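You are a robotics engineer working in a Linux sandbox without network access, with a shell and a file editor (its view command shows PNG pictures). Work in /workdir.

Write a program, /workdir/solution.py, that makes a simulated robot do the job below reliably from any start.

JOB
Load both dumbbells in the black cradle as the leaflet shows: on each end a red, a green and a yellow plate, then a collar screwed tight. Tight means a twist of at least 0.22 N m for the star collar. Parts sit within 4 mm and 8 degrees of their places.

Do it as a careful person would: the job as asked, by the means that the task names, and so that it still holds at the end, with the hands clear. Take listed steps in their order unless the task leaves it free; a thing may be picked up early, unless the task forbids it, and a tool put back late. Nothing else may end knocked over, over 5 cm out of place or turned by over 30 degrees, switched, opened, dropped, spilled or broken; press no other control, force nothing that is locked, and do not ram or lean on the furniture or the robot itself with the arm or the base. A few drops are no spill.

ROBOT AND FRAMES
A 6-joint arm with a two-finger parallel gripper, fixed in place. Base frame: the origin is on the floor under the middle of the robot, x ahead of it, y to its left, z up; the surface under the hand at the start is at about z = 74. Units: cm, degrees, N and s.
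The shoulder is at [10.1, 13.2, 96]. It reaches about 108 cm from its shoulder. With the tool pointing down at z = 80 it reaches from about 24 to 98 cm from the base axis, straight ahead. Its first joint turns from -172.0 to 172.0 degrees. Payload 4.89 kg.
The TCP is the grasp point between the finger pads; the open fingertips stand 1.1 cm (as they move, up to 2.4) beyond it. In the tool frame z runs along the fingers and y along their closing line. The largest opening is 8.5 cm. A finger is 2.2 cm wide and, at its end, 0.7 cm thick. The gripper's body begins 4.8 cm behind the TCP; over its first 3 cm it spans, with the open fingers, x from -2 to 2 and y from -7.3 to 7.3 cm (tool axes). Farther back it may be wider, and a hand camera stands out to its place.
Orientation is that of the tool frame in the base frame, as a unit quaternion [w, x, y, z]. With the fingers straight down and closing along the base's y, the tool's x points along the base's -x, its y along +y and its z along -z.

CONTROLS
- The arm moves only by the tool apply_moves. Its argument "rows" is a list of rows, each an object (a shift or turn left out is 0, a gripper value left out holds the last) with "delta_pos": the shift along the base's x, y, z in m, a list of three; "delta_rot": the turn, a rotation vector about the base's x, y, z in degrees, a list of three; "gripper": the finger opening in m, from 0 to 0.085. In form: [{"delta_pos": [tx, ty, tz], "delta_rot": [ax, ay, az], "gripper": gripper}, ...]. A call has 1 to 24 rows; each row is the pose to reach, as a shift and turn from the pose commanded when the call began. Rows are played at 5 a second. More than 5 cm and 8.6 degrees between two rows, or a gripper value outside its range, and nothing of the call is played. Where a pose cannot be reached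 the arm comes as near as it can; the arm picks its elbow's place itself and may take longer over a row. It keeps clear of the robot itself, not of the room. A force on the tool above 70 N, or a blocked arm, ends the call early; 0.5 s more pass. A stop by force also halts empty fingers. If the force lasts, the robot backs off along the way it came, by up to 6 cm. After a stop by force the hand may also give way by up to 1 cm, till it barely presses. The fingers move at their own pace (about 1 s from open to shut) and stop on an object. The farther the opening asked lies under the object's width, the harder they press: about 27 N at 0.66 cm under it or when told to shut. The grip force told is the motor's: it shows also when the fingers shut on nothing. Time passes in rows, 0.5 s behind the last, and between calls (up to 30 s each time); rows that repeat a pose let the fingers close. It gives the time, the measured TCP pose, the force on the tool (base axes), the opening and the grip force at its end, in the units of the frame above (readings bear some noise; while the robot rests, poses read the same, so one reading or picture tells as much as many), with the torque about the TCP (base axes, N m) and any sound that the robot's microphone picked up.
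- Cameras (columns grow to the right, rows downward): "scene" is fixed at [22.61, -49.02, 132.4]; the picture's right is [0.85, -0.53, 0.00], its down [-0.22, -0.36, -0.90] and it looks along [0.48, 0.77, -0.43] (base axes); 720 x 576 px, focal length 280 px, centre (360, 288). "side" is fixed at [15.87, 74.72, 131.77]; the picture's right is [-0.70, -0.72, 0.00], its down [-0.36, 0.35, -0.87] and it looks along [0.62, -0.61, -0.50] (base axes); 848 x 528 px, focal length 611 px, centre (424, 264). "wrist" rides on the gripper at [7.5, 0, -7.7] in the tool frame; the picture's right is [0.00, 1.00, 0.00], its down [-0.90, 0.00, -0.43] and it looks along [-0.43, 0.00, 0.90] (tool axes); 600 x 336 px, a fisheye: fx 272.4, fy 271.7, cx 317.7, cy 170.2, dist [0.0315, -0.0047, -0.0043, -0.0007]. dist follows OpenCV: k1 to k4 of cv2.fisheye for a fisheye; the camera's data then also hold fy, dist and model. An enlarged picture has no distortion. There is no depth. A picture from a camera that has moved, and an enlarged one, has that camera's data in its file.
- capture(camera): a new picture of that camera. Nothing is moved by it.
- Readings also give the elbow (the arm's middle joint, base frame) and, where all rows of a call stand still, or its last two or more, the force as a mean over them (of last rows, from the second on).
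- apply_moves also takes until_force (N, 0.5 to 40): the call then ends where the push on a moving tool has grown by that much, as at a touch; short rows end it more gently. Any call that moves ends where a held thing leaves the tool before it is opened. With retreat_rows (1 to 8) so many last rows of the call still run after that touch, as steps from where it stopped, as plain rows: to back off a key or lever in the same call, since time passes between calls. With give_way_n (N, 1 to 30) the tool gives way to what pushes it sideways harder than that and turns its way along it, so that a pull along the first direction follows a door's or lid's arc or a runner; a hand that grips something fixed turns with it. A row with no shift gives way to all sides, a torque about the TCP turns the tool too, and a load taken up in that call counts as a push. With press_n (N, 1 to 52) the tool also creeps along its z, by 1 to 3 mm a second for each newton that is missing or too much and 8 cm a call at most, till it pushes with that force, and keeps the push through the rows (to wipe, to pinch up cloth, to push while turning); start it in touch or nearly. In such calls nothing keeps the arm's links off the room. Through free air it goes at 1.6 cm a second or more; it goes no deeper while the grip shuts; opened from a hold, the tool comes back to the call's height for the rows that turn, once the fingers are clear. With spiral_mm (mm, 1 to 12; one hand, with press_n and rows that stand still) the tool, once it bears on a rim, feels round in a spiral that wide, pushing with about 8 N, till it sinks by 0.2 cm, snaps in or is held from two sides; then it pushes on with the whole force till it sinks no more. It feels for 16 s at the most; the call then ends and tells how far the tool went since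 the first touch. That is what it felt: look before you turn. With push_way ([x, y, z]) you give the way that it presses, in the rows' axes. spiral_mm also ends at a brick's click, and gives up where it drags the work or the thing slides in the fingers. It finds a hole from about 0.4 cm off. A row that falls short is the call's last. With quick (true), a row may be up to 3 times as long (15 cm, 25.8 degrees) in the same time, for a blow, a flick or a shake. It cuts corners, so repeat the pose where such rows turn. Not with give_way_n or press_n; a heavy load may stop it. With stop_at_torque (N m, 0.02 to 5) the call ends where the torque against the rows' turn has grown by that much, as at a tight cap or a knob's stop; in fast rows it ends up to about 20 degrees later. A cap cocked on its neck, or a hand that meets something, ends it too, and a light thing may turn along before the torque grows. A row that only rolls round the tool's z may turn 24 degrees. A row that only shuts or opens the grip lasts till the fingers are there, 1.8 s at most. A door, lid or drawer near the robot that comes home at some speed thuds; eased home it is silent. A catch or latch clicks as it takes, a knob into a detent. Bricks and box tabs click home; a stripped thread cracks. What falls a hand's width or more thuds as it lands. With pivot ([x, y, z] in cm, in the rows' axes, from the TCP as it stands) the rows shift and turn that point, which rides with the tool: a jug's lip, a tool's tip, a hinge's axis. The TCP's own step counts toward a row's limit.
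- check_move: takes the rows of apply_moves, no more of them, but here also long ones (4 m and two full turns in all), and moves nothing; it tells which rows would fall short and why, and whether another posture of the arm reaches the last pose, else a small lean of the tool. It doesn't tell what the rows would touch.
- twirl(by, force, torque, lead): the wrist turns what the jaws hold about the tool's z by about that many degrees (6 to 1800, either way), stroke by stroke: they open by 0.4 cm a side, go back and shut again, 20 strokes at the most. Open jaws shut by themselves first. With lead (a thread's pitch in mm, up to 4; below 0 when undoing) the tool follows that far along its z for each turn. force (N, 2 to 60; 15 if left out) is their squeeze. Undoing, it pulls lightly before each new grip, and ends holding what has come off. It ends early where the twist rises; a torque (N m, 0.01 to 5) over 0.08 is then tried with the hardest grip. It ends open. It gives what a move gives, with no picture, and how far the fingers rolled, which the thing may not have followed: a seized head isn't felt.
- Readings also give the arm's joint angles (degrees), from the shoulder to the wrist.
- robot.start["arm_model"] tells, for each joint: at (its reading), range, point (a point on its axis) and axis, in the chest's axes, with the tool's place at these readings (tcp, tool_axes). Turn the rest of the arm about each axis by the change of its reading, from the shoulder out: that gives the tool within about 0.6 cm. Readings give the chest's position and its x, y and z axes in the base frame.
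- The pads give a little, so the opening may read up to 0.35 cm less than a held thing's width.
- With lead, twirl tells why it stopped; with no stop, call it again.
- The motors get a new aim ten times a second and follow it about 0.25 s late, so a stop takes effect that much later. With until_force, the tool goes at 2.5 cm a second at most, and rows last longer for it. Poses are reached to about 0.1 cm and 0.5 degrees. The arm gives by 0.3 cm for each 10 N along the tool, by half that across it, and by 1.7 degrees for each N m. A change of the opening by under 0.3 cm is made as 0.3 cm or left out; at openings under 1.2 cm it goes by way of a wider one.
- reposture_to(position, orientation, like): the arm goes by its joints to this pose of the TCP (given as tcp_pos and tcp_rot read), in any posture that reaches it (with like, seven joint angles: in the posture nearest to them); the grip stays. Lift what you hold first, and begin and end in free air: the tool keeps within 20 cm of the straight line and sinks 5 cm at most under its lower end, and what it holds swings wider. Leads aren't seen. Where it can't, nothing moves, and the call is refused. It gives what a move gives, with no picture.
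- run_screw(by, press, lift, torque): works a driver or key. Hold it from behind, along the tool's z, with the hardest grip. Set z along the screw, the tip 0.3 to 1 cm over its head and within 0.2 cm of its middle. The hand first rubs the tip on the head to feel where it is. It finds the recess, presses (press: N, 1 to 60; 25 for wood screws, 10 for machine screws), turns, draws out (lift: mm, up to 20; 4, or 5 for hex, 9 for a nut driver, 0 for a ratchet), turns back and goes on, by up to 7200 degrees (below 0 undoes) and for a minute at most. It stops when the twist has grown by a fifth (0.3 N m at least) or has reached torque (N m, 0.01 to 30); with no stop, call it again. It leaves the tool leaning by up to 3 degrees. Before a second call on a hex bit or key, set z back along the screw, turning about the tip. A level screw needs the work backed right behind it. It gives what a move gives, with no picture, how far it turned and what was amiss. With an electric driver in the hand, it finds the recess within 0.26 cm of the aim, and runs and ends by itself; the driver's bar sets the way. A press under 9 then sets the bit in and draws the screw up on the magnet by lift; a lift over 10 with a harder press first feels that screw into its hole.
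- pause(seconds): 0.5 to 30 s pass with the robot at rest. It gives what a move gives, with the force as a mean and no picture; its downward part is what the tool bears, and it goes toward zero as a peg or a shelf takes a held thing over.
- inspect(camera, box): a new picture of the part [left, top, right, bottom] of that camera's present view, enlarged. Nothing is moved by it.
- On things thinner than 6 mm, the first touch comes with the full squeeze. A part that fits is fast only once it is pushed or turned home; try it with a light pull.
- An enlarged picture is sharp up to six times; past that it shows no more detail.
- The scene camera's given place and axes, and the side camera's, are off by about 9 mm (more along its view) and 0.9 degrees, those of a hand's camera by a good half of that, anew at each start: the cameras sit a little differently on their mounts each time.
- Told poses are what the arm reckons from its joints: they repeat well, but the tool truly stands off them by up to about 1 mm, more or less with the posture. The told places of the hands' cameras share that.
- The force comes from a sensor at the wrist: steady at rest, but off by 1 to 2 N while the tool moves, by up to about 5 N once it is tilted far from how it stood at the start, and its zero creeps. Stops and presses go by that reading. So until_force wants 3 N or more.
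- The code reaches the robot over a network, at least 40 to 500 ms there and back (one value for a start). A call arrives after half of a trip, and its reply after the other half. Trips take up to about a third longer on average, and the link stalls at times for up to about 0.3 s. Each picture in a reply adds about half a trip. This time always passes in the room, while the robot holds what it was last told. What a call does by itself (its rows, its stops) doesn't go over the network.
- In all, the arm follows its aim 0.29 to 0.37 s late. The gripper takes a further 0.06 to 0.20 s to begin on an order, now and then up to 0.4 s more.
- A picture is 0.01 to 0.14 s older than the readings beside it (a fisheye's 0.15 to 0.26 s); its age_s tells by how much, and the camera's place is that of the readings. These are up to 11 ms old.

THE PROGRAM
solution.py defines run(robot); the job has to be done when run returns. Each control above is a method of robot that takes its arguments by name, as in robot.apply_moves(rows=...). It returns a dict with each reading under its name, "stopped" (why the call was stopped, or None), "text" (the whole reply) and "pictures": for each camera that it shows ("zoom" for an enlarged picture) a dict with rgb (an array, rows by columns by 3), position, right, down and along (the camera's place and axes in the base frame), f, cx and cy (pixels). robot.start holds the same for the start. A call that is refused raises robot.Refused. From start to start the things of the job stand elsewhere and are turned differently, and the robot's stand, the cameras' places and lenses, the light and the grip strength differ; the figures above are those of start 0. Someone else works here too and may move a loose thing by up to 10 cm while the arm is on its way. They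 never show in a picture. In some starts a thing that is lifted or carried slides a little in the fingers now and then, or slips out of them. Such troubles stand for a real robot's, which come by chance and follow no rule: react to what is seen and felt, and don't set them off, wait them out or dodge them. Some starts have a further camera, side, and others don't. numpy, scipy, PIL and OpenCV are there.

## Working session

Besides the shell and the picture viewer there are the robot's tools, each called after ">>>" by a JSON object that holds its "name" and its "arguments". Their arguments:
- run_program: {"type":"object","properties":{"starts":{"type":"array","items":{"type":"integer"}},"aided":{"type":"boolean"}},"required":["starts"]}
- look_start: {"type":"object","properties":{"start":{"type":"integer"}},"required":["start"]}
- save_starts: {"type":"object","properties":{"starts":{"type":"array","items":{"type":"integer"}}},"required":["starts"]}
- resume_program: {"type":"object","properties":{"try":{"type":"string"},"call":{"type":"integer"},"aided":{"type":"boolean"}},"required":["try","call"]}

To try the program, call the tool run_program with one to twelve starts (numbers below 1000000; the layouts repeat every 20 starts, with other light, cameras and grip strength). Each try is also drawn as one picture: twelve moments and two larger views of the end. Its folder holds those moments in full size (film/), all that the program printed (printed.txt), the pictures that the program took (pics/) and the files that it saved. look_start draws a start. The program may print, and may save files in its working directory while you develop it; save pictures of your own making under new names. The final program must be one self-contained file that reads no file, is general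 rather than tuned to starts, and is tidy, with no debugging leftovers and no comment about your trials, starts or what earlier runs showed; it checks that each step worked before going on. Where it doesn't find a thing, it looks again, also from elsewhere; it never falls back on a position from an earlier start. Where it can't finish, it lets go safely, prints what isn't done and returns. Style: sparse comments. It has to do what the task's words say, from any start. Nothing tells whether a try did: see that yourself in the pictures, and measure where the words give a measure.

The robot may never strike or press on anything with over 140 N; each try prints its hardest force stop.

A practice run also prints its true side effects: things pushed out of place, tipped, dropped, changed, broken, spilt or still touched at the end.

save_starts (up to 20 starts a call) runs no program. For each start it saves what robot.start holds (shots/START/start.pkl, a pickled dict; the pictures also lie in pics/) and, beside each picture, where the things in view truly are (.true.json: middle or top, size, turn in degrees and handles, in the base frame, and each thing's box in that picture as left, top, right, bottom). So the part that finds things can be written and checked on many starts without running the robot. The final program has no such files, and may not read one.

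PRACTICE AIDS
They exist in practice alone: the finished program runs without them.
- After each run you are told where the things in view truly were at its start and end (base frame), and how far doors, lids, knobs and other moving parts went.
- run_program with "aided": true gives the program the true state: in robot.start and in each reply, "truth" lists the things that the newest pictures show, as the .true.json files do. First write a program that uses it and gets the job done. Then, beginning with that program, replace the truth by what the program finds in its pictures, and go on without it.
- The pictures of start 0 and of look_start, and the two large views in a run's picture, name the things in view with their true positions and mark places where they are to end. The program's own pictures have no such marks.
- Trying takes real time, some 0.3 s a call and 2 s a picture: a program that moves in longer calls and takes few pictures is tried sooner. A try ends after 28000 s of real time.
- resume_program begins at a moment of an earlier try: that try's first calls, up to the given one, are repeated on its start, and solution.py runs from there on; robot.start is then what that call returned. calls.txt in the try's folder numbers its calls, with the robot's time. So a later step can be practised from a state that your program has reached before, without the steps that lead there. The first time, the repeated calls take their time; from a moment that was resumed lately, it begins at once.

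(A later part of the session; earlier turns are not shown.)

```bash
cd /workdir && cat src/h_job.py src/z_run.py
```

```text
# ---------------------------------------------------------------- screwing

def collar_hand(side, turn):
    """Tool axes for a collar on a bar's end: leaning outward, and turned about the bar toward the robot."""
    return rot(Y, -turn) @ hand(-90 * side, COLLAR_LEAN - 90)


def arc(a, b):
    return np.linspace(a, b, int(abs(b - a) / 7.6) + 2)[1:]


class Spanner:
    """Works a collar with strokes of the hand about the bar; out is its distance from the bar's middle."""

    def __init__(self, arm, room, end):
        self.arm, self.side, self.out, self.free = arm, end[1], BAR_HALF, None
        self.axis, self.hold, runs = vec(end[0], 0, AXIS_Z), collar_hold(COLLAR_LEAN), [[]]
        for turn in np.arange(-30, 81, 2.5):
            path, R = [self.pose(turn, out)[0] for out in (COLLAR_SEAT - 0.3, CLEAR)], collar_hand(self.side, turn)
            if room.clearance(path, R, 7.0, 0.6) > 0.2 and room.gap(wrist_balls(arm, arm.joints(path[0], R))) > 1.2:
                runs[-1].append(turn)
            else:
                runs.append([])
        turns = max(runs, key=len)
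        if len(turns) < 10:
            raise Trouble('the end of a bar is out of reach')
        low = max(turns[0], min(-10, turns[-1] - 75))
        high = min(turns[-1], low + 75)
        self.first, self.last = (low, high)[::self.side]
        self.above = self.pose(np.clip(25, low, high), CLEAR + 1.1)[:2]

    def pose(self, turn, out, opening=None, sink=0.0):
        R = collar_hand(self.side, turn)
        return self.axis + (0, self.side * out, -sink) - R @ self.hold, R, opening

    def play(self, poses):
        if not self.arm.play(poses + poses[-1:] * 2):
            raise Trouble(self.arm.fault)

    def twist(self):
        """Torque on the tool against tightening."""
        arm = self.arm
        return self.side * (arm.torque + np.cross((arm.at - self.axis) / 100, arm.force))[1]

    def stroke(self, begin, push):
        poses = [self.pose(t, self.out - PITCH * abs(t - begin) / 360 - push, 0) for t in arc(begin, self.last)]
        self.out -= PITCH * abs(self.last - begin) / 360
        return poses

    def weigh(self, out):
        """Goes to the end of a stroke, touching nothing, and keeps what the force sensor reads there."""
        self.arm.go(*self.pose(self.last, out)[:2], step=1, rest=2)
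        self.free = self.arm.force

    def stays_on(self):
        """Whether the held collar resists a light pull at the end of a stroke."""
        for pull in np.arange(0.3, 1.0, 0.15):
            self.play([self.pose(self.last, self.out + pull)])
            note('pull', pull, self.side * (self.free - self.arm.force)[1])  #dbg
            if self.side * (self.free - self.arm.force)[1] > 4.5:
                self.play([self.pose(self.last, self.out + 0.1)])
                return True
        return False

    def start(self):
        """Turns a collar that stands on the bar's tip onto the thread; tells whether the thread has caught."""
        centre = self.arm.p + self.arm.R @ self.hold
        self.axis, self.out = centre * (1, 0, 1), self.side * centre[1]
        self.play(self.stroke(self.first, 0.05))
        note('started', self.out, self.axis, self.first, self.last, self.free, truth=(self.arm, 'collar'))  #dbg
        if self.stays_on():
            self.out += 0.1
            return True
        self.play([self.pose(t, self.out + 1.2) for t in (self.last, *arc(self.last, self.first))])
        return False

    def tighten(self, seat):
        """Runs the collar home from the end of a stroke, and turns on till the twist stays above the mark."""
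        arm, stiff = self.arm, 0
        arm.grip(7.0)
        self.hold = collar_hold(COLLAR_LEAN)
        begin, full = self.last - self.side * 30, self.last - self.side * min(abs(self.last - self.first), 60)
        while self.out > seat and stiff < 2:
            deeper = min(self.out - seat, 0.25)
            back = [self.pose(t, self.out - deeper, 7.0) for t in (*arc(self.last, begin), begin)]
            self.play(back + [self.pose(begin, self.out - deeper, 0)] * 2 + self.stroke(begin, deeper + 0.12))
            self.check_hold()
            twist, begin = self.twist(), full
            arm.grip(7.0)
            stiff = stiff + 1 if twist - self.twist() > TIGHT else 0
            note('stroke', self.out, twist - self.twist(), truth=(arm, 'collar'))  #dbg
        twists = []
        for _ in range(10):
            twists += self.wrench(full, max(self.out, seat))
            steady = np.mean(twists[-4:]) > 1.4 * TIGHT or len(twists) > 15 and np.mean(twists[-16:]) > 1.1 * TIGHT
            if steady and twists[-1] > TIGHT:
                return
        raise Trouble('the collar does not come tight')

    def wrench(self, begin, out):
        """One slow stroke that bears down a little; gives its twists, less what the open hand reads there."""
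        turns, idle, twists = arc(begin, self.last), [], []
        for turn in turns[::-1]:
            self.play([self.pose(turn, out, 7.0)])
            idle.insert(0, self.twist())
        self.play([self.pose(begin, out, 7.0)] * 2 + [self.pose(begin, out, 0)])
        for turn, zero in zip(turns, idle):
            self.play([self.pose(turn, out - 0.1, 0, 0.35)])
            twists.append(self.twist() - zero)
        note('wrench', out, np.array(twists), self.arm.opening, truth=(self.arm, 'collar'))  #dbg
        self.check_hold()
        self.arm.grip(7.0)
        return twists

    def check_hold(self):
        if self.arm.opening < COLLAR_WIDTHS[0]:
            raise Trouble('the collar is not on the bar')


# ---------------------------------------------------------------- the job

SEARCH = [(0, 0)] + [(0.3, angle) for angle in range(0, 360, 90)] + [(0.6, angle) for angle in range(30, 360, 60)]


class Job:
    def __init__(self, robot):
        self.arm = Arm(robot)
        self.bench = Bench(self.arm)
        self.taken, self.trouble, self.missed = None, None, []
        self.unsettled, self.tight, self.checked = set(), set(), set()

    # ------------------------------------------------------------ handling

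    def take(self, p, R, widths):
        """Goes round a part, shuts the fingers on it and remembers the place."""
        arm = self.arm
        arm.go(R=R)
        arm.press(p, 9, 0.5)
        if np.linalg.norm(arm.p - p) > 0.3:
            raise Trouble('something is in the way of the fingers')
        self.close(widths)
        note('take', arm.opening, arm.force)  #dbg

    def close(self, widths):
        arm = self.arm
        opening = arm.opening
        arm.grip(0)
        self.taken = arm.p, arm.R, widths, opening
        self.check_hold()

    def check_hold(self):
        low, high = self.taken[2]
        if not low < self.arm.opening < high:
            raise Trouble('the part is not in the fingers')

    def release(self, opening):
        self.taken = None
        self.arm.grip(opening)

    def set_down(self, p, R, opening, height=SAFE_Z):
        arm = self.arm
        arm.travel(arm.overhead(p + 12 * Z, R, 0), R, height=height, rest=0)
        arm.go(p + 3.5 * Z, step=3)
        arm.press(p - 0.3 * Z, 5, 0.3)
        note('set down', p, arm.at - p)  #dbg
        self.check_hold()
        self.release(opening)

    def let_go(self):
        """Sets a part that is still held back where it was taken, else straight down, and rises clear."""
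        arm = self.arm
        arm.sync()
        if arm.fault == SHORT and arm.p[2] > 18:
            arm.unwind()
        with suppress(Trouble):
            if self.taken:
                self.check_hold()
                p, R, _, opening = self.taken
                self.set_down(p, R, opening, 28)
        with suppress(Trouble):
            if self.taken:
                self.check_hold()
                arm.press(arm.p * (1, 1, 0), 5, 0.4)
        self.release(min(arm.opening + 0.8, 8.5))
        arm.move(arm.p - 3 * arm.R[:, 2], step=2)
        with suppress(Trouble):
            arm.rise()

    def feel_in(self, way, depth, enough, holds=lambda: True):
        """Presses a bore and a pin together: it follows the sideways push of their chamfers, or tries round about."""
        arm, start, R = self.arm, self.arm.p, self.arm.R
        for radius, angle in SEARCH:
            spot = start + radius * rot(way, angle) @ unit(np.cross(way, X))
            for _ in range(5):
                arm.go(spot, R, rest=2)
                free = arm.force
                arm.press(spot + depth * way, 5.5, 0.12)
                aside = np.cross(way, np.cross(arm.force - free, way))
                note('feel_in', spot - start, (arm.at - start) @ way, enough, arm.force - free)  #dbg
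                if (arm.at - start) @ way > enough and holds():
                    return
                arm.go(spot + 0.2 * way, R)
                if np.linalg.norm(aside) < 0.7:
                    break
                spot = spot + 0.1 * unit(aside)
        arm.go(start - way)
        raise Trouble('the bore was not found by feel')

    def touch(self, end, limit, force):
        """Pushes along a bar's end with a fingertip on either side of it; gives how far out they met something."""
        arm, (x, side) = self.arm, end
        for tilt in range(12, 45, 8):
            R = rot(Y, -tilt) @ hand(-90 * side, -30)
            origin = vec(x, 0, AXIS_Z) + rot(Y, -tilt) @ (0.4 * Z) - R @ (-1.1, 0, 2.3)
            start = origin + side * (15.2 if end in self.bench.collared else 14.3) * Y
            if arm.joints(vec(*start[:2], 21), R) is not None:
                break
        arm.travel(start, R, 3.2, 21)
        arm.press(origin + side * limit * Y, force, 0.3)
        met = side * (arm.at - origin)[1]
        note('touched', end, limit, met, arm.force)  #dbg
        arm.go(vec(arm.p[0], start[1], arm.p[2]), step=2)
        return met

    def plan_drag(self, centre, axes, radius, thick):
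        """A fingertip's place in a lying part's bore, and the shift that draws the part toward the open."""
        room, rim = self.bench.room(centre), rim_balls(radius, centre + 0.2 * Z, axes)
        shifts = [rot(Z, angle) @ X * length for angle in range(0, 360, 15) for length in (4, 7, 10)]
        shifts = [(room.gap(rim_balls(radius, centre + shift + 4 * Z, axes)), shift) for shift in shifts
                  if centre[0] + shift[0] > self.bench.edge[0] + radius]
        shifts = [item for item in shifts if room.gap(swept(rim, [0.3 * item[1], item[1]])) > 0]
        for _, shift in distinct(shifts, 2)[:8]:
            grasp, _ = best_grasp(room, centre, bore_options(thick), 1, shift)
            if grasp:
                return grasp, shift
        raise Trouble('a part lies where the hand has no room')

    def drag_out(self, centre, axes, radius, thick):
        """Draws a part that lies where it can't be gripped toward the open."""
        arm, (grasp, shift) = self.arm, self.plan_drag(centre, axes, radius, thick)
        note('drag', centre, shift, split_yaw(grasp.R))  #dbg
        arm.travel(grasp.near, grasp.R, 0)
        arm.go(grasp.p + 1.5 * Z)
        arm.press(grasp.p, 8, 0.2)
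        arm.press(arm.p + shift, 25, 0.5)
        arm.go(arm.p + 1.5 * Z)
        arm.go(grasp.near + shift)
        self.bench.survey()

    # ------------------------------------------------------------ bars

    def lay_bar(self, x):
        arm, bench = self.arm, self.bench
        if not bench.lying_bars:
            raise Trouble('a bar was not found')
        p, yaw = bench.refind_bar()
        grasp, _ = best_grasp(bench.room(p), p, bar_options(yaw))
        if grasp is None:
            raise Trouble('there is no room to take a bar')
        note('grasp', grasp.p, split_yaw(grasp.R), grasp.opening, _)  #dbg
        arm.travel(grasp.near, grasp.R, grasp.opening, rest=0)
        arm.go(grasp.p + 4 * Z, step=2, rest=2)
        now, _, found = fit_lying(arm.view(), bench.wood, bar_shine(), p, yaw, (6, 4, 3, 2))
        note('bar again', now, _, found, truth=(arm, 'bar'))  #dbg
        if found < 0.3 or np.linalg.norm(now - p) > 0.8:
            raise Trouble('a bar has been moved')
        self.take(grasp.p, grasp.R, BAR_WIDTHS)
        bench.lying_bars.pop(0)
        R = hand(90 * np.sign(split_yaw(grasp.R)[0]))
        arm.go(arm.p + 14 * Z, step=2)
        arm.cross(vec(x, 0, AXIS_Z + 5) - R @ grasp.hold, R, step=3)
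        self.lower_bar(x, grasp.hold)

    def lower_bar(self, x, hold):
        arm = self.arm
        seat = vec(x, 0, AXIS_Z) - arm.R @ hold
        arm.go(seat + 2.2 * Z)
        arm.press(seat - 0.8 * Z, 5, 0.2)
        note('lowered', arm.at - seat, arm.force, arm.torque, truth=(arm, 'bar'))  #dbg
        self.check_hold()
        self.release(5.5)
        arm.go(arm.p + 7 * Z)
        self.bench.check_bar(x)
        if x not in self.bench.cradled:
            raise Trouble('a bar does not lie in the cradle')

    def shift_bar(self, x):
        """Lifts a bar whose flange rides on the cradle, and lays it in again."""
        arm, R, hold = self.arm, hand(90), vec(0, 0, 0.7)
        p = vec(x, self.bench.cradled.pop(x), AXIS_Z + 0.4) - R @ hold
        arm.travel(p + 5 * Z, R, 5.5)
        self.take(p, R, BAR_WIDTHS)
        arm.go(arm.p + 2 * Z)
        self.lower_bar(x, hold)

    # ------------------------------------------------------------ plates

    def plan_tilt(self, plate, end, centre=None, hold=None):
        """The least tilt of the hand that serves the bar, and the rack too if a centre in it is given."""
        room, (x, side), best = self.bench.room(centre), end, (-np.inf, None)
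        path = [vec(x, side * 15.2, 13 + plate.radius), vec(x, side * 15.2, AXIS_Z)]
        if centre is not None:
            path = [centre, vec(*centre[:2], 13 + plate.radius), *path]
        for tilt in range(12, 43, 5):
            R = hand(0, -tilt)
            offset = R @ (plate_hold(plate, tilt) if hold is None else hold)
            along = [path[-1] - offset, vec(x, side * plate.release, AXIS_Z) - offset]
            gap = min(room.clearance([p - offset for p in path], R, 3.0),
                      room.clearance(along, R, plate.thick + 0.7, 1.5), 0.5)
            if gap > best[0] + 0.05:
                best = gap, tilt
        note('plate plan', centre, best)  #dbg
        if best[1] is None:
            raise Trouble(f'a {plate.colour} plate is out of reach')
        return best[1]

    def fetch_racked(self, plate, end):
        """Lifts a plate out of a rack; gives its centre in the tool frame."""
        arm, bench = self.arm, self.bench
        choices = [(np.sign(p[1]) != end[1], abs(p[1]), k) for k, (kind, p) in enumerate(bench.racked) if kind == plate]
        if not choices:
            raise Trouble(f'a {plate.colour} plate was not found')
        k = min(choices)[-1]
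        centre = bench.racked[k][1]
        bench.doubted = [centre]
        tilt = self.plan_tilt(plate, end, centre)
        R, hold = hand(0, -tilt), plate_hold(plate, tilt)
        arm.travel(vec(*centre[:2], 9.5 + plate.radius) - R @ hold, R, 3.0, 20, rest=2)
< truncated lines 329-363 >
...approach_plate(plate, centre, axes, grasp, plate.radius - plate.tips + 1.5)
        arm.go(arm.p + shift)
        self.missed.append(grasp.R)
        self.take(grasp.p + shift, grasp.R, plate.widths)
        self.missed.clear()
        bench.strays.pop(k)
        arm.go(arm.overhead(arm.p + 12 * Z, arm.R, 0) if free_above else grasp.near + Z, step=1.5)
        R = hand(0, -self.plan_tilt(plate, end, hold=grasp.hold))
        arm.rise(28)
        arm.cross(arm.overhead(arm.p, R, 28), R, step=3)
        return grasp.hold

    def lay_on_edge(self, k):
        """Carries a lying plate by its wall to the table's edge, where its faces can be gripped."""
        arm, bench = self.arm, self.bench
        plate, centre, axes = bench.strays[k]
        room, (edge, slope) = bench.room(centre), bench.edge
        grasp, _ = best_grasp(room, centre, wall_options(plate, axes), 0.8)
        if grasp is None:
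            return self.drag_out(centre, axes, plate.radius, plate.thick)
        there = None
        for y in sorted(range(-40, 41, 2), key=lambda y: abs(y + 30)):
            spot = vec(edge + slope * y + OVERHANG_MARGIN, y, plate.thick / 2)
            if room.gap(rim_balls(plate.radius, spot, FLAT)) > 0.6 and self.plan_pinch(plate, spot, FLAT):
                options = [(R, grasp.hold, *rest) for R, _, *rest in wall_options(plate, FLAT)]
                there, _ = best_grasp(room, spot, options, 0.8)
                if there:
                    break
        if there is None:
            raise Trouble('there is no room on the edge of the table')
        note('wall', grasp.p, split_yaw(grasp.R), grasp.hold, spot, split_yaw(there.R))  #dbg
        shift, way = self.approach_plate(plate, centre, axes, grasp, 4), unit(grasp.p - grasp.near)
        arm.go(grasp.p + shift - (plate.thick + 0.3) * way, step=2)
        self.feel_in(way, plate.thick + 0.3, plate.thick)
        self.close((plate.radius - 1.4, plate.radius - 0.3))
        note('wall grip', arm.opening, arm.force)  #dbg
        bench.strays.pop(k)
        arm.go(arm.p - 5 * way, step=1)
        self.set_down(there.p, there.R, grasp.opening)
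        arm.go(arm.p + 4 * Z, step=1)
        bench.examine(plate, spot)

    def plate_in_hand(self, plate, hold):
        """Where the held plate's centre is; only a clear slide or swing in the pads counts."""
        arm, view, expected = self.arm, self.arm.view(PLATE_ZOOM), self.arm.at + self.arm.axes @ hold
        best, off = 0.4, np.zeros(3)
        for swing in (0, 25, -25, 50, -50):
            guess = arm.at + arm.axes @ (0.9 * Z + rot(Y, swing) @ (hold - 0.9 * Z))
            centre, _, found = fit_plate([view], plate, guess, arm.axes, [1, 0.2, 1, 1, 1], (30, 20, 12, 8, 5, 3, 2))
            note('plate in hand', centre - expected, found, truth=(arm, 'plate'))  #dbg
            if found > best:
                best, off = found, centre - expected
            if found > 0.75:
                break
        self.check_hold()
        return expected + off * (abs(off) > (0.5, 0.3, 0.25))

    def load_plate(self, plate, end):
        arm, bench, (x, side) = self.arm, self.bench, end
        strays = [k for k, stray in enumerate(bench.strays) if stray[0] == plate]
        if strays:
            grasp = self.plan_pinch(*bench.strays[strays[0]])
            if grasp is None:
                return self.lay_on_edge(strays[0])
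            hold = self.fetch_stray(strays[0], end, grasp)
        else:
            hold = self.fetch_racked(plate, end)
        start = BAR_HALF + 0.8 + plate.thick / 2
        goal, R = vec(x, side * start, AXIS_Z), arm.R
        ready = goal + side * 0.6 * Y - R @ hold
        above = ready + (plate.radius + 2.5) * Z
        if strays or arm.p[1] * side < 0:
            arm.travel(above, R, height=above[2] + 5, rest=0)
        else:
            arm.go(above, step=3, rest=0)
        arm.go(ready, step=3, rest=2)
        arm.go(arm.p + goal - self.plate_in_hand(plate, hold))
        y = arm.p[1]
        self.feel_in(-side * Y, 1.9, 1.45)
        self.taken = None
        self.unsettled.add(side)
        depth = start - plate.release + (0.6 if plate is RED else 0)
        push = arm.press(vec(arm.p[0], y - side * depth, arm.p[2]), 11, 0.3)
        bench.loaded[end][plate] = start - side * (y - arm.at[1])
        note('home', push, bench.loaded[end][plate], arm.force, truth=(arm, 'plate'))  #dbg
        if push > 3:
            arm.move(arm.p + side * push / 70 * Y)
        self.release(plate.thick + 0.7)
        arm.go(arm.p + (plate.radius - plate.tips + 2.5) * Z, step=2)

    def settle(self, plate, side):
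        """Looks at the newest plates of one side, and pushes home those that stand off."""
        self.bench.check_stacks(side)
        loose = [x for x in (-BAR_X, BAR_X) if self.bench.loaded[x, side].get(plate, 0) > plate.seat + 0.5]
        for x in loose:
            self.touch((x, side), plate.seat + plate.thick / 2 - 0.8, 11)
        if any(plate not in self.bench.loaded[x, side] for x in (BAR_X, -BAR_X)):
            raise Trouble(f'a {plate.colour} plate is not on its bar')
        if not loose:
            self.unsettled.discard(side)

    # ------------------------------------------------------------ collars

    def fetch_collar(self, k, yaw, grasp):
        arm, bench = self.arm, self.bench
        p = bench.lying_collars[k]
        note('grasp', grasp.p, split_yaw(grasp.R), grasp.near - grasp.p, grasp.opening)  #dbg
        arm.travel(grasp.near, grasp.R, grasp.opening, rest=0)
        arm.go(grasp.p + 3.5 * unit(grasp.near - grasp.p), step=2, rest=2)
        now, turn, found = fit_collar(arm.view(), p, rot(Z, yaw), (0.3, 0.3, 6))
        note('collar again', p, now, turn, found, truth=(arm, 'collar'))  #dbg
        if found < 0.3 or np.linalg.norm(now - p) > 0.8 or abs(turn) > 10:
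            raise Trouble('a collar has been moved')
        self.take(grasp.p + (now - p) / 2, grasp.R, COLLAR_WIDTHS)
        bench.lying_collars.pop(k)
        arm.go(grasp.near, step=2)

    def fit_to_mount(self, p):
        """Whether a collar at p can be taken for mounting once the plates are on, however it is turned."""
        room = self.bench.room(p, finished=True)
        return all(collar_grasp(room, p, mounting_options(yaw), 1)[1] > 0.6 for yaw in (0, 20, 40))

    def open_spot(self, room, R, hold):
        """The pose that lays a collar, which a hand with the axes R holds flat, on an open spot."""
        heading = split_yaw(R)[0]
        options = [(rot(Z, yaw - heading) @ R, hold, 7.0, Z, abs(yaw - heading) / 600) for yaw in range(-150, 151, 30)]
        for spot in filter(self.fit_to_mount, self.bench.free_spots()[:12]):
            there, _ = collar_grasp(room, spot, options)
            if there:
                return there
        raise Trouble('there is no open spot for a collar')

    def lay_collar(self, there):
        self.set_down(there.p, there.R, there.opening)
        self.bench.lying_collars.append(there.p + there.R @ there.hold)
        self.arm.go(there.near)

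    def bring_out_collar(self, k):
        """Moves a collar to an open spot."""
        p, yaw = self.bench.refind_collar(k)
        room = self.bench.room(p)
        grasp, _ = collar_grasp(room, p, moving_options(yaw))
        if grasp is None:
            return self.drag_out(p, FLAT, COLLAR_TIPS / 2, COLLAR_H)
        there = self.open_spot(room, grasp.R, grasp.hold)
        self.fetch_collar(k, yaw, grasp)
        self.lay_collar(there)

    def collar_in_hand(self, hold):
        """The held collar's centre in the tool frame, or None if it has tipped; only a clear slide counts."""
        arm, view, up = self.arm, self.arm.view(COLLAR_ZOOM), Z @ hand(0, COLLAR_LEAN)
        slide = np.cross(up, Y)
        expected, axes = arm.at + arm.axes @ hold, arm.axes @ np.array([Y, slide, up]).T
        fits = {tip: fit_collar(view, expected, axes @ rot(X, tip), (0.1, 0.5, 6)) for tip in range(-36, 43, 6)}
        tip = max(fits, key=lambda tip: fits[tip][2])
        centre, _, found = fits[0]
        off = (centre - expected) @ arm.axes @ slide
        note('collar in hand', off, found, tip, fits[tip][2], truth=(arm, 'collar'))  #dbg
        self.check_hold()
        return hold + off * slide * (found > 0.4 and abs(off) > 0.25) if -6 <= tip <= 12 else None

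    def mount_collar(self, end):
        arm, bench, side = self.arm, self.bench, end[1]
        spanner = Spanner(arm, bench.room(finished=True), end)
        if not bench.lying_collars:
            raise Trouble('a collar was not found')
        shift = self.stack_top(end) - (COLLAR_SEAT - COLLAR_H / 2)
        k = int(np.argmax([side * p[1] for p in bench.lying_collars]))
        p, yaw = bench.refind_collar(k)
        grasp, _ = collar_grasp(bench.room(p), p, mounting_options(yaw, -90 * side))
        if grasp is None:
            return self.bring_out_collar(k)
        self.fetch_collar(k, yaw, grasp)
        ready = BAR_HALF + min(shift, 0.3) + 0.6 + COLLAR_H / 2
        arm.travel(*spanner.above)
        spanner.weigh(CLEAR)
        arm.go(*spanner.pose(spanner.first, ready)[:2], rest=2)
        hold = self.collar_in_hand(grasp.hold)
        if hold is None:
            arm.go(*spanner.above)
            return self.lay_collar(self.open_spot(bench.room(), grasp.R, grasp.hold))
        spanner.hold = hold
        arm.go(*spanner.pose(spanner.first, ready)[:2])
        self.feel_in(-side * Y, 2.0, 0.8, spanner.start)
        self.taken = None
        bench.collared.append(end)
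        self.screw_home(end, spanner, COLLAR_SEAT + shift)

    def resume_collar(self, end):
        """Goes on with a collar that is on its bar already; one that has missed the thread is taken off."""
        arm, bench = self.arm, self.bench
        spanner = Spanner(arm, bench.room(finished=True), end)
        seat = self.stack_top(end) + COLLAR_H / 2
        spanner.out = seat + self.collar_gap(end, seat)
        arm.travel(*spanner.above, 7.0)
        arm.go(*spanner.pose(spanner.last, CLEAR)[:2])
        spanner.weigh(spanner.out)
        arm.grip(0)
        spanner.check_hold()
        if spanner.stays_on():
            return self.screw_home(end, spanner, seat)
        there = self.open_spot(bench.room(), hand(-90 * end[1], COLLAR_LEAN), spanner.hold)
        arm.go(*spanner.pose(spanner.last, CLEAR)[:2], step=0.5)
        self.taken = there.p, there.R, COLLAR_WIDTHS, there.opening
        bench.collared.remove(end)
        arm.go(*spanner.above)
        self.lay_collar(there)

    def screw_home(self, end, spanner, seat):
        spanner.tighten(seat)
        self.arm.go(self.arm.p + end[1] * 2.5 * Y, step=1)
        self.arm.go(*spanner.above, step=2)
        if self.collar_gap(end, self.stack_top(end) + COLLAR_H / 2) > 0.4:
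            raise Trouble('a collar stands off its plates')
        self.tight.add(end)

    def stack_top(self, end):
        """How far out the outer face of an end's last plate is seen."""
        self.bench.check_stacks(end[1])
        if YELLOW not in self.bench.loaded[end]:
            raise Trouble('a plate is not on its bar')
        return self.bench.loaded[end][YELLOW] + YELLOW.thick / 2

    def collar_gap(self, end, seat):
        """How far a collar stands off its seat, by a light touch."""
        gap = self.touch(end, seat - 0.3, 4) - COLLAR_H / 2 - seat
        note('collar gap', gap)  #dbg
        if gap < -0.8:
            self.bench.collared.remove(end)
            raise Trouble('a collar is not on its bar')
        return gap

    def check_dumbbell(self, x):
        """Looks whether all plates of a dumbbell are on it and drawn together."""
        length = sum(self.stack_top((x, side)) for side in (1, -1))
        note('length', x, length)  #dbg
        if length > 2 * COLLAR_SEAT - COLLAR_H + 0.6:
            self.tight -= {(x, 1), (x, -1)}
            raise Trouble('the plates of a dumbbell are not drawn together')
        self.checked.add(x)

    # ------------------------------------------------------------ all of it

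    def next_step(self):
        """The first thing that the leaflet asks for and that is not done yet, as (step, arguments...)."""
        bench = self.bench
        for x in (BAR_X, -BAR_X):
            if x not in bench.cradled:
                return self.lay_bar, x
            if abs(bench.cradled[x]) > 0.42:
                return self.shift_bar, x
        for plate, side in product(PLATES, (1, -1)):
            ends = [(BAR_X, side), (-BAR_X, side)]
            for end in ends:
                if plate not in bench.loaded[end]:
                    return self.load_plate, plate, end
            if side in self.unsettled and all(list(bench.loaded[end])[-1] == plate for end in ends):
                return self.settle, plate, side
        for end in ENDS:
            if end not in self.tight:
                return self.resume_collar if end in bench.collared else self.mount_collar, end
        for x in (BAR_X, -BAR_X):
            if x not in self.checked:
                return self.check_dumbbell, x
        return None

    def attempt(self, step, *arguments):
        """Runs a step; after any trouble in it, frees the hand and takes stock anew."""
        try:
            note('STEP', step.__name__, arguments)  #dbg
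            step(*arguments)
        except Trouble as trouble:
            note('TROUBLE', trouble)  #dbg
            self.trouble = str(trouble)
            print(f'Setback in {step.__name__}: {trouble}.')
            self.let_go()
            with suppress(Trouble):
                self.bench.survey()

    def work(self, pictures):
        bench = self.bench
        try:
            bench.locate(pictures)
        except Trouble:
            bench.locate(bench.look_round() + pictures)
        for turn in range(7):
            cramped = [k for k, p in enumerate(bench.lying_collars) if not self.fit_to_mount(p)]
            if not cramped:
                break
            self.attempt(self.bring_out_collar, cramped[turn % len(cramped)])
        tries = Counter()
        while step := self.next_step():
            tries[step] += 1
            if tries[step] > 14:
                raise Trouble(self.trouble or 'a step makes no headway')
            self.attempt(*step)
        self.arm.travel(HOME, DOWN, 8.5)

    def undone(self):
        bench = self.bench
        plates = sum(len(PLATES) - len(stack) for stack in bench.loaded.values())
        return (f'{2 - len(bench.cradled)} bar(s) to lay in, {plates} plate(s) to load, '
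                f'{len(ENDS) - len(self.tight)} collar(s) to tighten')


def run(robot):
    robot = SPY.attach(robot)  #dbg
    job = Job(robot)
    try:
        job.work(list(robot.start['pictures'].values()))
    except Trouble as trouble:
        job.let_go()
        print(f'Not done: {job.undone()}; {trouble}.')
    else:
        print('Both dumbbells are loaded and their collars are tight.')
    SPY.finish(job)  #dbg
```

```bash
cd /workdir && sed -n 322,368p src/h_job.py; grep lowered runs/02[2-8]_start*/log.txt | awk '{print}' | cut -c1-230 | sort -t'[' -k2 | awk '{print}' | head -90
```

```text
            raise Trouble(f'a {plate.colour} plate was not found')
        k = min(choices)[-1]
        centre = bench.racked[k][1]
        bench.doubted = [centre]
        tilt = self.plan_tilt(plate, end, centre)
        R, hold = hand(0, -tilt), plate_hold(plate, tilt)
        arm.travel(vec(*centre[:2], 9.5 + plate.radius) - R @ hold, R, 3.0, 20, rest=2)
        now, axes, found = fit_plate([arm.view()], plate, centre, np.eye(3), [0.7, 0.7, 0.05, 3, 2], (9, 6, 4, 3, 2))
        note('racked', centre, now, turn_between(np.eye(3), axes), found)  #dbg
        if found < 0.4 or axes[1, 1] < 0.98:
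            raise Trouble(f'a {plate.colour} plate does not stand in its slot')
        arm.go(now + (plate.radius - plate.tips + 1.5) * Z - R @ hold)
        self.take(now - R @ hold, R, plate.widths)
        bench.doubted = []
        bench.racked.pop(k)
        arm.go(vec(*now[:2], 13 + plate.radius) - R @ hold, step=2)
        return hold

    def plan_pinch(self, plate, centre, axes):
        room = self.bench.room(centre, more=[self.bench.table()])
        options = [(R, *rest, cost + sum(np.linalg.norm(turn_between(R, old)) < 25 for old in self.missed))
                   for R, *rest, cost in pinch_options(plate, axes)]
        return best_grasp(room, centre, options, 0.8)[0]

    def approach_plate(self, plate, centre, axes, grasp, short):
        """Goes to a little short of a grasp and looks again; gives by how much the plate is off."""
        arm = self.arm
        arm.travel(grasp.near, grasp.R, grasp.opening, rest=0)
        arm.go(grasp.p + short * unit(grasp.near - grasp.p), step=2, rest=2)
        now, _, found = fit_plate([arm.view()], plate, centre, axes, [0.15, 0.15, 0.15, 1, 1], (8, 6, 4, 3, 2))
        note('plate again', centre, now, found, truth=(arm, 'plate'))  #dbg
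        if found < 0.25 or np.linalg.norm(now - centre) > 1:
            raise Trouble(f'a {plate.colour} plate has been moved')
        return now - centre

    def fetch_stray(self, k, end, grasp):
        """Lifts a plate that stands in no slot by its faces; gives its centre in the tool frame."""
        arm, bench = self.arm, self.bench
        plate, centre, axes = bench.strays[k]
        free_above = bench.room(centre).gap(swept(rim_balls(plate.radius, centre, axes), [2 * Z, 12 * Z])) > -0.3
        note('pinch', grasp.p, split_yaw(grasp.R), grasp.hold, free_above)  #dbg
        shift = self.approach_plate(plate, centre, axes, grasp, plate.radius - plate.tips + 1.5)
        arm.go(arm.p + shift)
        self.missed.append(grasp.R)
        self.take(grasp.p + shift, grasp.R, plate.widths)
        self.missed.clear()
        bench.strays.pop(k)
runs/028_start69/log.txt: 353  463.0 lowered [-0.00 -0.04 1.68] [-0.14 -0.17 -0.88] [0.26 0.11 0.05]
runs/025_start32/log.txt: 163  187.7 lowered [-0.00 -0.05 0.05] [-0.51 0.47 -2.87] [0.00 0.00 -0.04] T bench [6.99 0.01 10.50] tool [-0.07 0.01 0.79] yaw -86.0 tilt 90
runs/025_start37/log.txt: 236  265.3 lowered [-0.00 0.01 0.07] [-0.39 0.99 -1.27] [-0.11 0.02 -0.03] T bench [-7.06 0.09 10.53] tool [-0.08 0.06 0.78] yaw -180.0 tilt 90
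runs/027_start42/log.txt: 253  415.2 lowered [-0.01 -0.02 0.01] [0.20 1.09 -1.27] [-0.31 0.14 0.02]
runs/027_start42/log.txt: 275  469.1 lowered [-0.01 -0.06 0.32] [0.22 0.46 -0.58] [-0.05 0.17 -0.07]
runs/025_start24/log.txt: 162  230.1 lowered [-0.01 0.01 0.06] [-0.95 -0.13 -0.64] [-0.12 -0.02 -0.03] T bench [-6.95 0.12 10.37] tool [-0.11 -0.05 0.93] yaw 1.0 tilt 90
runs/025_start37/log.txt: 215  223.6 lowered [-0.01 0.05 0.08] [-0.28 0.79 -1.27] [-0.07 0.04 -0.29] T bench [6.94 0.10 10.53] tool [-0.05 0.05 0.79] yaw 6.0 tilt 90
runs/027_start41/log.txt: 212  372.1 lowered [-0.02 -0.00 0.02] [-1.06 0.79 -2.53] [-0.20 -0.01 -0.02]
runs/027_start56/log.txt: 244  438.3 lowered [-0.02 -0.02 0.37] [-1.71 0.57 -0.84] [0.32 -0.13 0.10]
runs/027_start40/log.txt: 205  327.1 lowered [-0.02 -0.04 0.06] [-0.06 0.29 -2.21] [-0.09 -0.04 -0.09]
runs/022_start13/log.txt:  84  163.4 lowered [-0.02 0.00 0.04] [-0.46 0.01 -2.95] [-0.32 0.01 -0.05] T bench [-7.06 -0.10 10.52] tool [0.10 0.04 0.77] yaw 170.0 tilt 90
runs/028_start57/log.txt: 227  246.5 lowered [-0.02 0.07 0.02] [-1.50 -0.25 -0.42] [0.05 -0.08 0.34]
runs/027_start59/log.txt: 168  216.9 lowered [-0.03 -0.00 0.06] [-3.19 1.69 -1.05] [0.21 0.01 0.00]
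runs/028_start69/log.txt: 374  504.9 lowered [-0.03 -0.01 0.05] [-0.46 0.34 -1.94] [-0.43 0.10 -0.10]
runs/028_start51/log.txt: 196  217.7 lowered [-0.03 -0.02 0.14] [-1.12 -0.08 -1.76] [-0.14 -0.00 -0.03]
runs/025_start28/log.txt: 204  276.7 lowered [-0.03 -0.03 0.02] [-0.71 0.59 -0.53] [-0.08 0.04 -0.02] T bench [-7.04 -0.09 10.49] tool [0.06 0.01 0.77] yaw 0.0 tilt 90
runs/025_start23/log.txt: 166  253.6 lowered [-0.03 -0.05 0.04] [-3.90 -0.90 0.32] [0.22 -0.02 0.06] T bench [-7.09 -0.03 10.44] tool [-0.02 0.06 0.84] yaw 3.0 tilt 90
runs/027_start43/log.txt: 143  183.1 lowered [-0.03 0.01 -0.02] [-0.54 0.57 -1.32] [-0.08 0.05 0.06]
runs/025_start23/log.txt: 144  205.7 lowered [-0.03 0.01 0.02] [-1.56 -0.11 -0.42] [-0.28 -0.01 -0.06] T bench [6.91 0.08 10.44] tool [-0.07 0.06 0.82] yaw 4.0 tilt 90
runs/022_start19/log.txt: 265  337.0 lowered [-0.03 0.02 0.02] [-0.10 -0.78 -0.69] [-0.08 0.06 0.00] T bench [-7.05 0.05 10.50] tool [-0.04 0.01 0.77] yaw 0.0 tilt 90
runs/025_start28/log.txt: 180  230.0 lowered [-0.03 0.02 0.12] [-0.52 0.39 -0.48] [-0.12 0.05 -0.06] T bench [6.96 -0.00 10.49] tool [0.02 0.01 0.87] yaw -20.0 tilt 90
runs/028_start52/log.txt: 176  207.1 lowered [-0.04 -0.02 -0.01] [-1.21 0.02 -1.29] [-0.22 -0.02 0.00]
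runs/022_start10/log.txt: 340  559.5 lowered [-0.04 -0.03 0.25] [-0.76 0.59 -1.10] [-0.11 0.00 0.01] T bench [-7.06 0.05 10.73] tool [-0.09 0.02 0.77] yaw -43.0 tilt 90
runs/028_start46/log.txt: 272  359.0 lowered [-0.04 0.01 0.06] [-1.65 0.17 -0.67] [0.16 -0.09 0.01]
runs/028_start46/log.txt: 250  314.8 lowered [-0.04 0.02 0.07] [-1.00 0.22 -3.04] [0.24 0.00 0.04]
runs/025_start21/log.txt: 241  342.1 lowered [-0.05 -0.01 0.04] [-0.59 -0.09 -3.78] [-0.10 -0.03 -0.02] T bench [-7.07 0.10 10.48] tool [-0.11 0.02 0.81] yaw 6.0 tilt 90
runs/028_start52/log.txt: 152  166.2 lowered [-0.05 -0.02 -0.06] [-0.30 -0.03 -0.58] [0.03 0.02 -0.06]
runs/022_start19/log.txt: 241  289.6 lowered [-0.05 -0.04 0.12] [-0.09 -0.85 -3.12] [0.18 -0.02 0.04] T bench [6.95 0.05 10.50] tool [-0.09 -0.01 0.87] yaw -1.0 tilt 90
runs/025_start21/log.txt: 219  297.4 lowered [-0.05 0.01 0.00] [-1.68 0.22 -2.13] [0.17 -0.03 0.08] T bench [6.93 0.19 10.48] tool [-0.18 0.02 0.77] yaw 77.0 tilt 90
runs/027_start59/log.txt: 190  259.9 lowered [-0.07 -0.00 0.02] [-1.07 0.17 -0.47] [-0.05 0.02 0.00]
runs/028_start51/log.txt: 218  259.9 lowered [-0.08 -0.07 -0.02] [-1.03 -0.16 -1.30] [0.14 0.02 -0.07]
runs/022_start10/log.txt: 318  513.2 lowered [-0.09 0.01 0.02] [-1.17 -0.23 -1.27] [0.12 0.01 0.02] T bench [6.87 0.26 10.63] tool [-0.24 0.04 0.64] yaw -77.0 tilt 90
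runs/022_start13/log.txt:  63  112.5 lowered [0.00 -0.02 0.09] [-1.14 -0.22 -2.87] [-0.08 0.04 -0.01] T bench [7.04 -0.10 10.62] tool [0.08 -0.04 0.72] yaw 33.0 tilt 90
runs/027_start48/log.txt: 203  288.8 lowered [0.00 0.00 0.02] [-0.93 -0.56 0.01] [0.15 -0.07 0.01]
runs/028_start57/log.txt: 205  203.7 lowered [0.00 0.01 0.04] [-1.07 -0.26 -0.71] [0.00 -0.06 0.00]
runs/025_start32/log.txt: 186  228.3 lowered [0.00 0.02 0.03] [-1.08 0.56 -3.01] [-0.09 -0.11 0.07] T bench [-7.01 0.03 10.50] tool [-0.00 0.02 1.72] yaw -180.0 tilt 90
runs/027_start48/log.txt: 181  243.3 lowered [0.00 0.04 -0.00] [0.10 0.14 -2.01] [0.04 0.10 0.10]
runs/027_start47/log.txt: 290  387.1 lowered [0.01 -0.02 0.10] [-0.26 -0.46 -2.79] [0.07 -0.04 0.07]
runs/028_start68/log.txt: 202  240.9 lowered [0.01 -0.03 1.73] [2.58 -2.54 -2.70] [0.36 -0.10 -0.12]
runs/022_start16/log.txt: 233  326.4 lowered [0.01 -0.05 0.06] [-0.68 0.44 -0.63] [-0.19 -0.03 -0.03] T bench [-7.00 0.05 10.47] tool [-0.10 0.01 0.84] yaw -179.0 tilt 90
runs/028_start55/log.txt:  95  135.5 lowered [0.01 0.02 -0.02] [-0.49 0.24 -0.91] [-0.06 -0.01 -0.05]
runs/027_start40/log.txt: 184  280.4 lowered [0.01 0.02 0.02] [0.44 -0.30 -2.35] [0.05 0.12 0.07]
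runs/025_start26/log.txt: 313  393.4 lowered [0.01 0.02 0.05] [-0.53 0.76 -2.95] [-0.26 -0.08 0.02] T bench [-6.99 0.01 10.48] tool [0.01 0.01 0.82] yaw 13.0 tilt 90
runs/028_start50/log.txt: 289  405.9 lowered [0.01 0.03 -0.14] [1.00 0.58 -2.76] [-0.22 0.22 -0.01]
runs/022_start16/log.txt: 195  252.1 lowered [0.02 -0.00 0.41] [-0.63 0.67 -3.11] [-0.07 -0.01 -0.03] T bench [7.00 -0.25 10.47] tool [0.25 0.02 1.14] yaw 0.0 tilt 90
runs/027_start43/log.txt: 164  228.0 lowered [0.02 -0.03 0.09] [-0.10 0.20 -3.58] [0.08 0.04 -0.09]
runs/022_start16/log.txt: 211  283.4 lowered [0.02 -0.08 0.39] [-0.60 0.15 -3.47] [-0.02 -0.01 -0.02] T bench [7.00 0.05 10.47] tool [-0.13 0.02 1.12] yaw 0.0 tilt 90
runs/025_start24/log.txt: 140  185.0 lowered [0.02 0.01 0.10] [-0.40 0.55 -0.47] [-0.21 0.06 0.02] T bench [7.05 0.23 10.37] tool [-0.22 -0.03 0.97] yaw 126.0 tilt 90
runs/028_start50/log.txt: 310  447.7 lowered [0.02 0.02 0.25] [0.95 0.11 -2.70] [-0.04 0.16 0.09]
runs/022_start16/log.txt: 180  221.9 lowered [0.02 0.04 0.01] [-0.45 0.11 -2.88] [-0.01 0.02 -0.03] T bench [7.00 0.15 10.47] tool [-0.11 0.01 0.79] yaw 0.0 tilt 90
runs/027_start56/log.txt: 178  277.1 lowered [0.02 0.04 0.09] [-1.29 0.23 -3.29] [-0.21 -0.04 -0.06]
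runs/028_start55/log.txt: 117  180.1 lowered [0.02 0.05 0.03] [1.07 0.07 -1.05] [0.02 0.06 -0.07]
runs/027_start47/log.txt: 269  345.3 lowered [0.03 -0.01 -0.02] [-0.54 0.05 -0.45] [-0.08 -0.04 -0.09]
runs/025_start22/log.txt: 245  296.2 lowered [0.03 -0.01 0.06] [1.70 0.51 -1.18] [-0.05 -0.03 -0.08] T bench [7.07 0.18 10.47] tool [-0.20 -0.04 0.84] yaw 13.0 tilt 90
runs/025_start30/log.txt: 313  446.3 lowered [0.03 -0.02 0.12] [3.03 0.13 -1.90] [0.26 -0.25 0.00] T bench [7.06 0.09 10.51] tool [-0.11 -0.03 0.85] yaw -117.0 tilt 90
runs/028_start44/log.txt: 179  224.6 lowered [0.03 -0.04 0.02] [1.57 -2.01 -1.88] [-0.05 0.15 0.04]
runs/028_start69/log.txt: 335  429.9 lowered [0.03 -0.06 0.17] [-0.47 -0.30 -3.01] [0.15 0.01 0.06]
runs/028_start44/log.txt: 197  260.1 lowered [0.03 -0.06 0.92] [-0.11 -2.22 -1.95] [-0.04 -0.10 0.01]
runs/025_start34/log.txt: 262  423.7 lowered [0.03 0.02 0.13] [3.32 1.20 -0.27] [0.35 0.15 -0.03] T bench [-6.98 0.11 10.62] tool [-0.09 0.02 0.75] yaw -12.0 tilt 90
runs/025_start26/log.txt: 292  351.9 lowered [0.04 -0.00 0.05] [-0.24 0.43 -2.68] [-0.08 -0.00 0.06] T bench [7.01 -0.08 10.48] tool [0.08 0.03 0.82] yaw 0.0 tilt 90
runs/027_start49/log.txt: 147  196.1 lowered [0.04 -0.00 0.07] [2.76 -0.24 -3.12] [0.10 -0.05 -0.13]
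runs/027_start45/log.txt:  84  128.9 lowered [0.04 -0.01 0.02] [-0.78 -0.12 0.05] [0.09 -0.04 0.06]
runs/028_start68/log.txt: 186  211.4 lowered [0.04 -0.05 0.00] [0.50 -1.00 -3.10] [0.28 0.01 -0.15]
runs/027_start49/log.txt: 169  242.1 lowered [0.04 0.00 0.03] [2.26 -0.59 -1.85] [-0.00 -0.06 -0.06]
runs/025_start31/log.txt: 200  273.4 lowered [0.04 0.01 0.03] [-0.57 0.09 -0.68] [0.06 -0.00 -0.01] T bench [7.06 0.05 10.49] tool [-0.04 -0.02 0.79] yaw 0.0 tilt 90
runs/028_start44/log.txt: 218  303.6 lowered [0.04 0.02 0.04] [1.43 0.88 -3.48] [-0.22 0.22 -0.04]
runs/028_start70/log.txt: 286  368.3 lowered [0.04 0.08 0.72] [1.89 3.04 -2.93] [-0.09 0.08 0.01]
runs/028_start54/log.txt: 226  310.1 lowered [0.05 -0.00 0.02] [0.39 -0.42 -0.34] [0.11 0.17 -0.04]
runs/027_start45/log.txt:  62   85.7 lowered [0.05 -0.01 0.02] [-0.49 0.04 -0.69] [-0.11 -0.04 -0.10]
runs/028_start61/log.txt: 189  299.6 lowered [0.05 -0.02 0.25] [1.00 -0.82 -3.03] [0.11 0.09 0.10]
runs/025_start30/log.txt: 337  493.8 lowered [0.05 -0.03 0.10] [0.30 -0.67 -0.98] [0.14 -0.13 0.04] T bench [-6.94 -0.04 10.51] tool [0.01 -0.01 0.83] yaw -123.0 tilt 90
runs/027_start53/log.txt: 100  198.1 lowered [0.05 0.00 0.01] [3.00 -0.79 -3.30] [0.16 0.04 -0.11]
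runs/028_start70/log.txt: 308  409.3 lowered [0.05 0.00 0.08] [2.59 -0.47 -1.85] [-0.01 0.01 -0.09]
runs/028_start68/log.txt: 226  283.1 lowered [0.05 0.02 -0.02] [-0.07 2.00 -2.13] [-0.19 0.03 0.01]
runs/028_start61/log.txt: 166  250.5 lowered [0.05 0.02 0.00] [-0.21 -0.01 -3.15] [-0.08 -0.02 0.18]
runs/028_start70/log.txt: 268  336.4 lowered [0.05 0.02 0.09] [0.16 0.47 -3.02] [0.04 -0.01 0.05]
runs/027_start41/log.txt: 169  272.5 lowered [0.05 0.07 0.08] [-0.30 0.45 -2.47] [0.10 0.04 0.25]
runs/025_start22/log.txt: 267  339.4 lowered [0.06 -0.04 0.01] [-0.57 0.37 -0.87] [-0.18 -0.03 -0.09] T bench [-6.93 0.08 10.47] tool [-0.12 -0.01 0.79] yaw 8.0 tilt 90
runs/025_start34/log.txt: 240  375.2 lowered [0.06 -0.04 0.05] [4.43 -0.35 -0.69] [-0.18 0.12 0.09] T bench [7.12 -0.11 10.52] tool [0.07 -0.05 0.77] yaw 165.0 tilt 90
runs/028_start54/log.txt: 204  268.9 lowered [0.06 0.00 -0.00] [0.42 -0.41 -3.13] [0.06 0.08 -0.09]
runs/025_start35/log.txt:  94  130.6 lowered [0.06 0.00 0.07] [4.90 -0.46 -1.93] [0.07 -0.06 -0.15] T bench [7.11 0.03 10.46] tool [-0.03 -0.05 0.85] yaw 39.0 tilt 90
runs/025_start31/log.txt: 245  372.7 lowered [0.06 0.04 0.04] [-0.73 -0.12 -3.06] [0.09 -0.05 0.04] T bench [-6.94 0.07 10.49] tool [-0.03 -0.00 0.80] yaw -162.0 tilt 90
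runs/028_start68/log.txt: 248  326.3 lowered [0.07 0.01 0.04] [2.25 -2.05 -1.92] [0.27 -0.08 -0.07]
runs/027_start58/log.txt: 346  378.2 lowered [0.08 -0.02 -0.00] [2.30 1.20 -1.70] [0.16 0.02 -0.01]
runs/027_start58/log.txt: 368  422.4 lowered [0.08 -0.03 0.03] [1.81 1.03 -1.26] [-0.30 0.08 0.06]
runs/027_start53/log.txt:  77  145.1 lowered [0.09 -0.01 0.02] [2.03 -0.65 -2.04] [0.16 -0.10 0.07]
runs/025_start35/log.txt: 116  173.7 lowered [0.09 -0.02 0.12] [1.50 -2.15 -1.57] [0.12 -0.04 0.06] T bench [-6.89 -0.07 10.46] tool [0.06 -0.02 0.90] yaw -52.0 tilt 90
```

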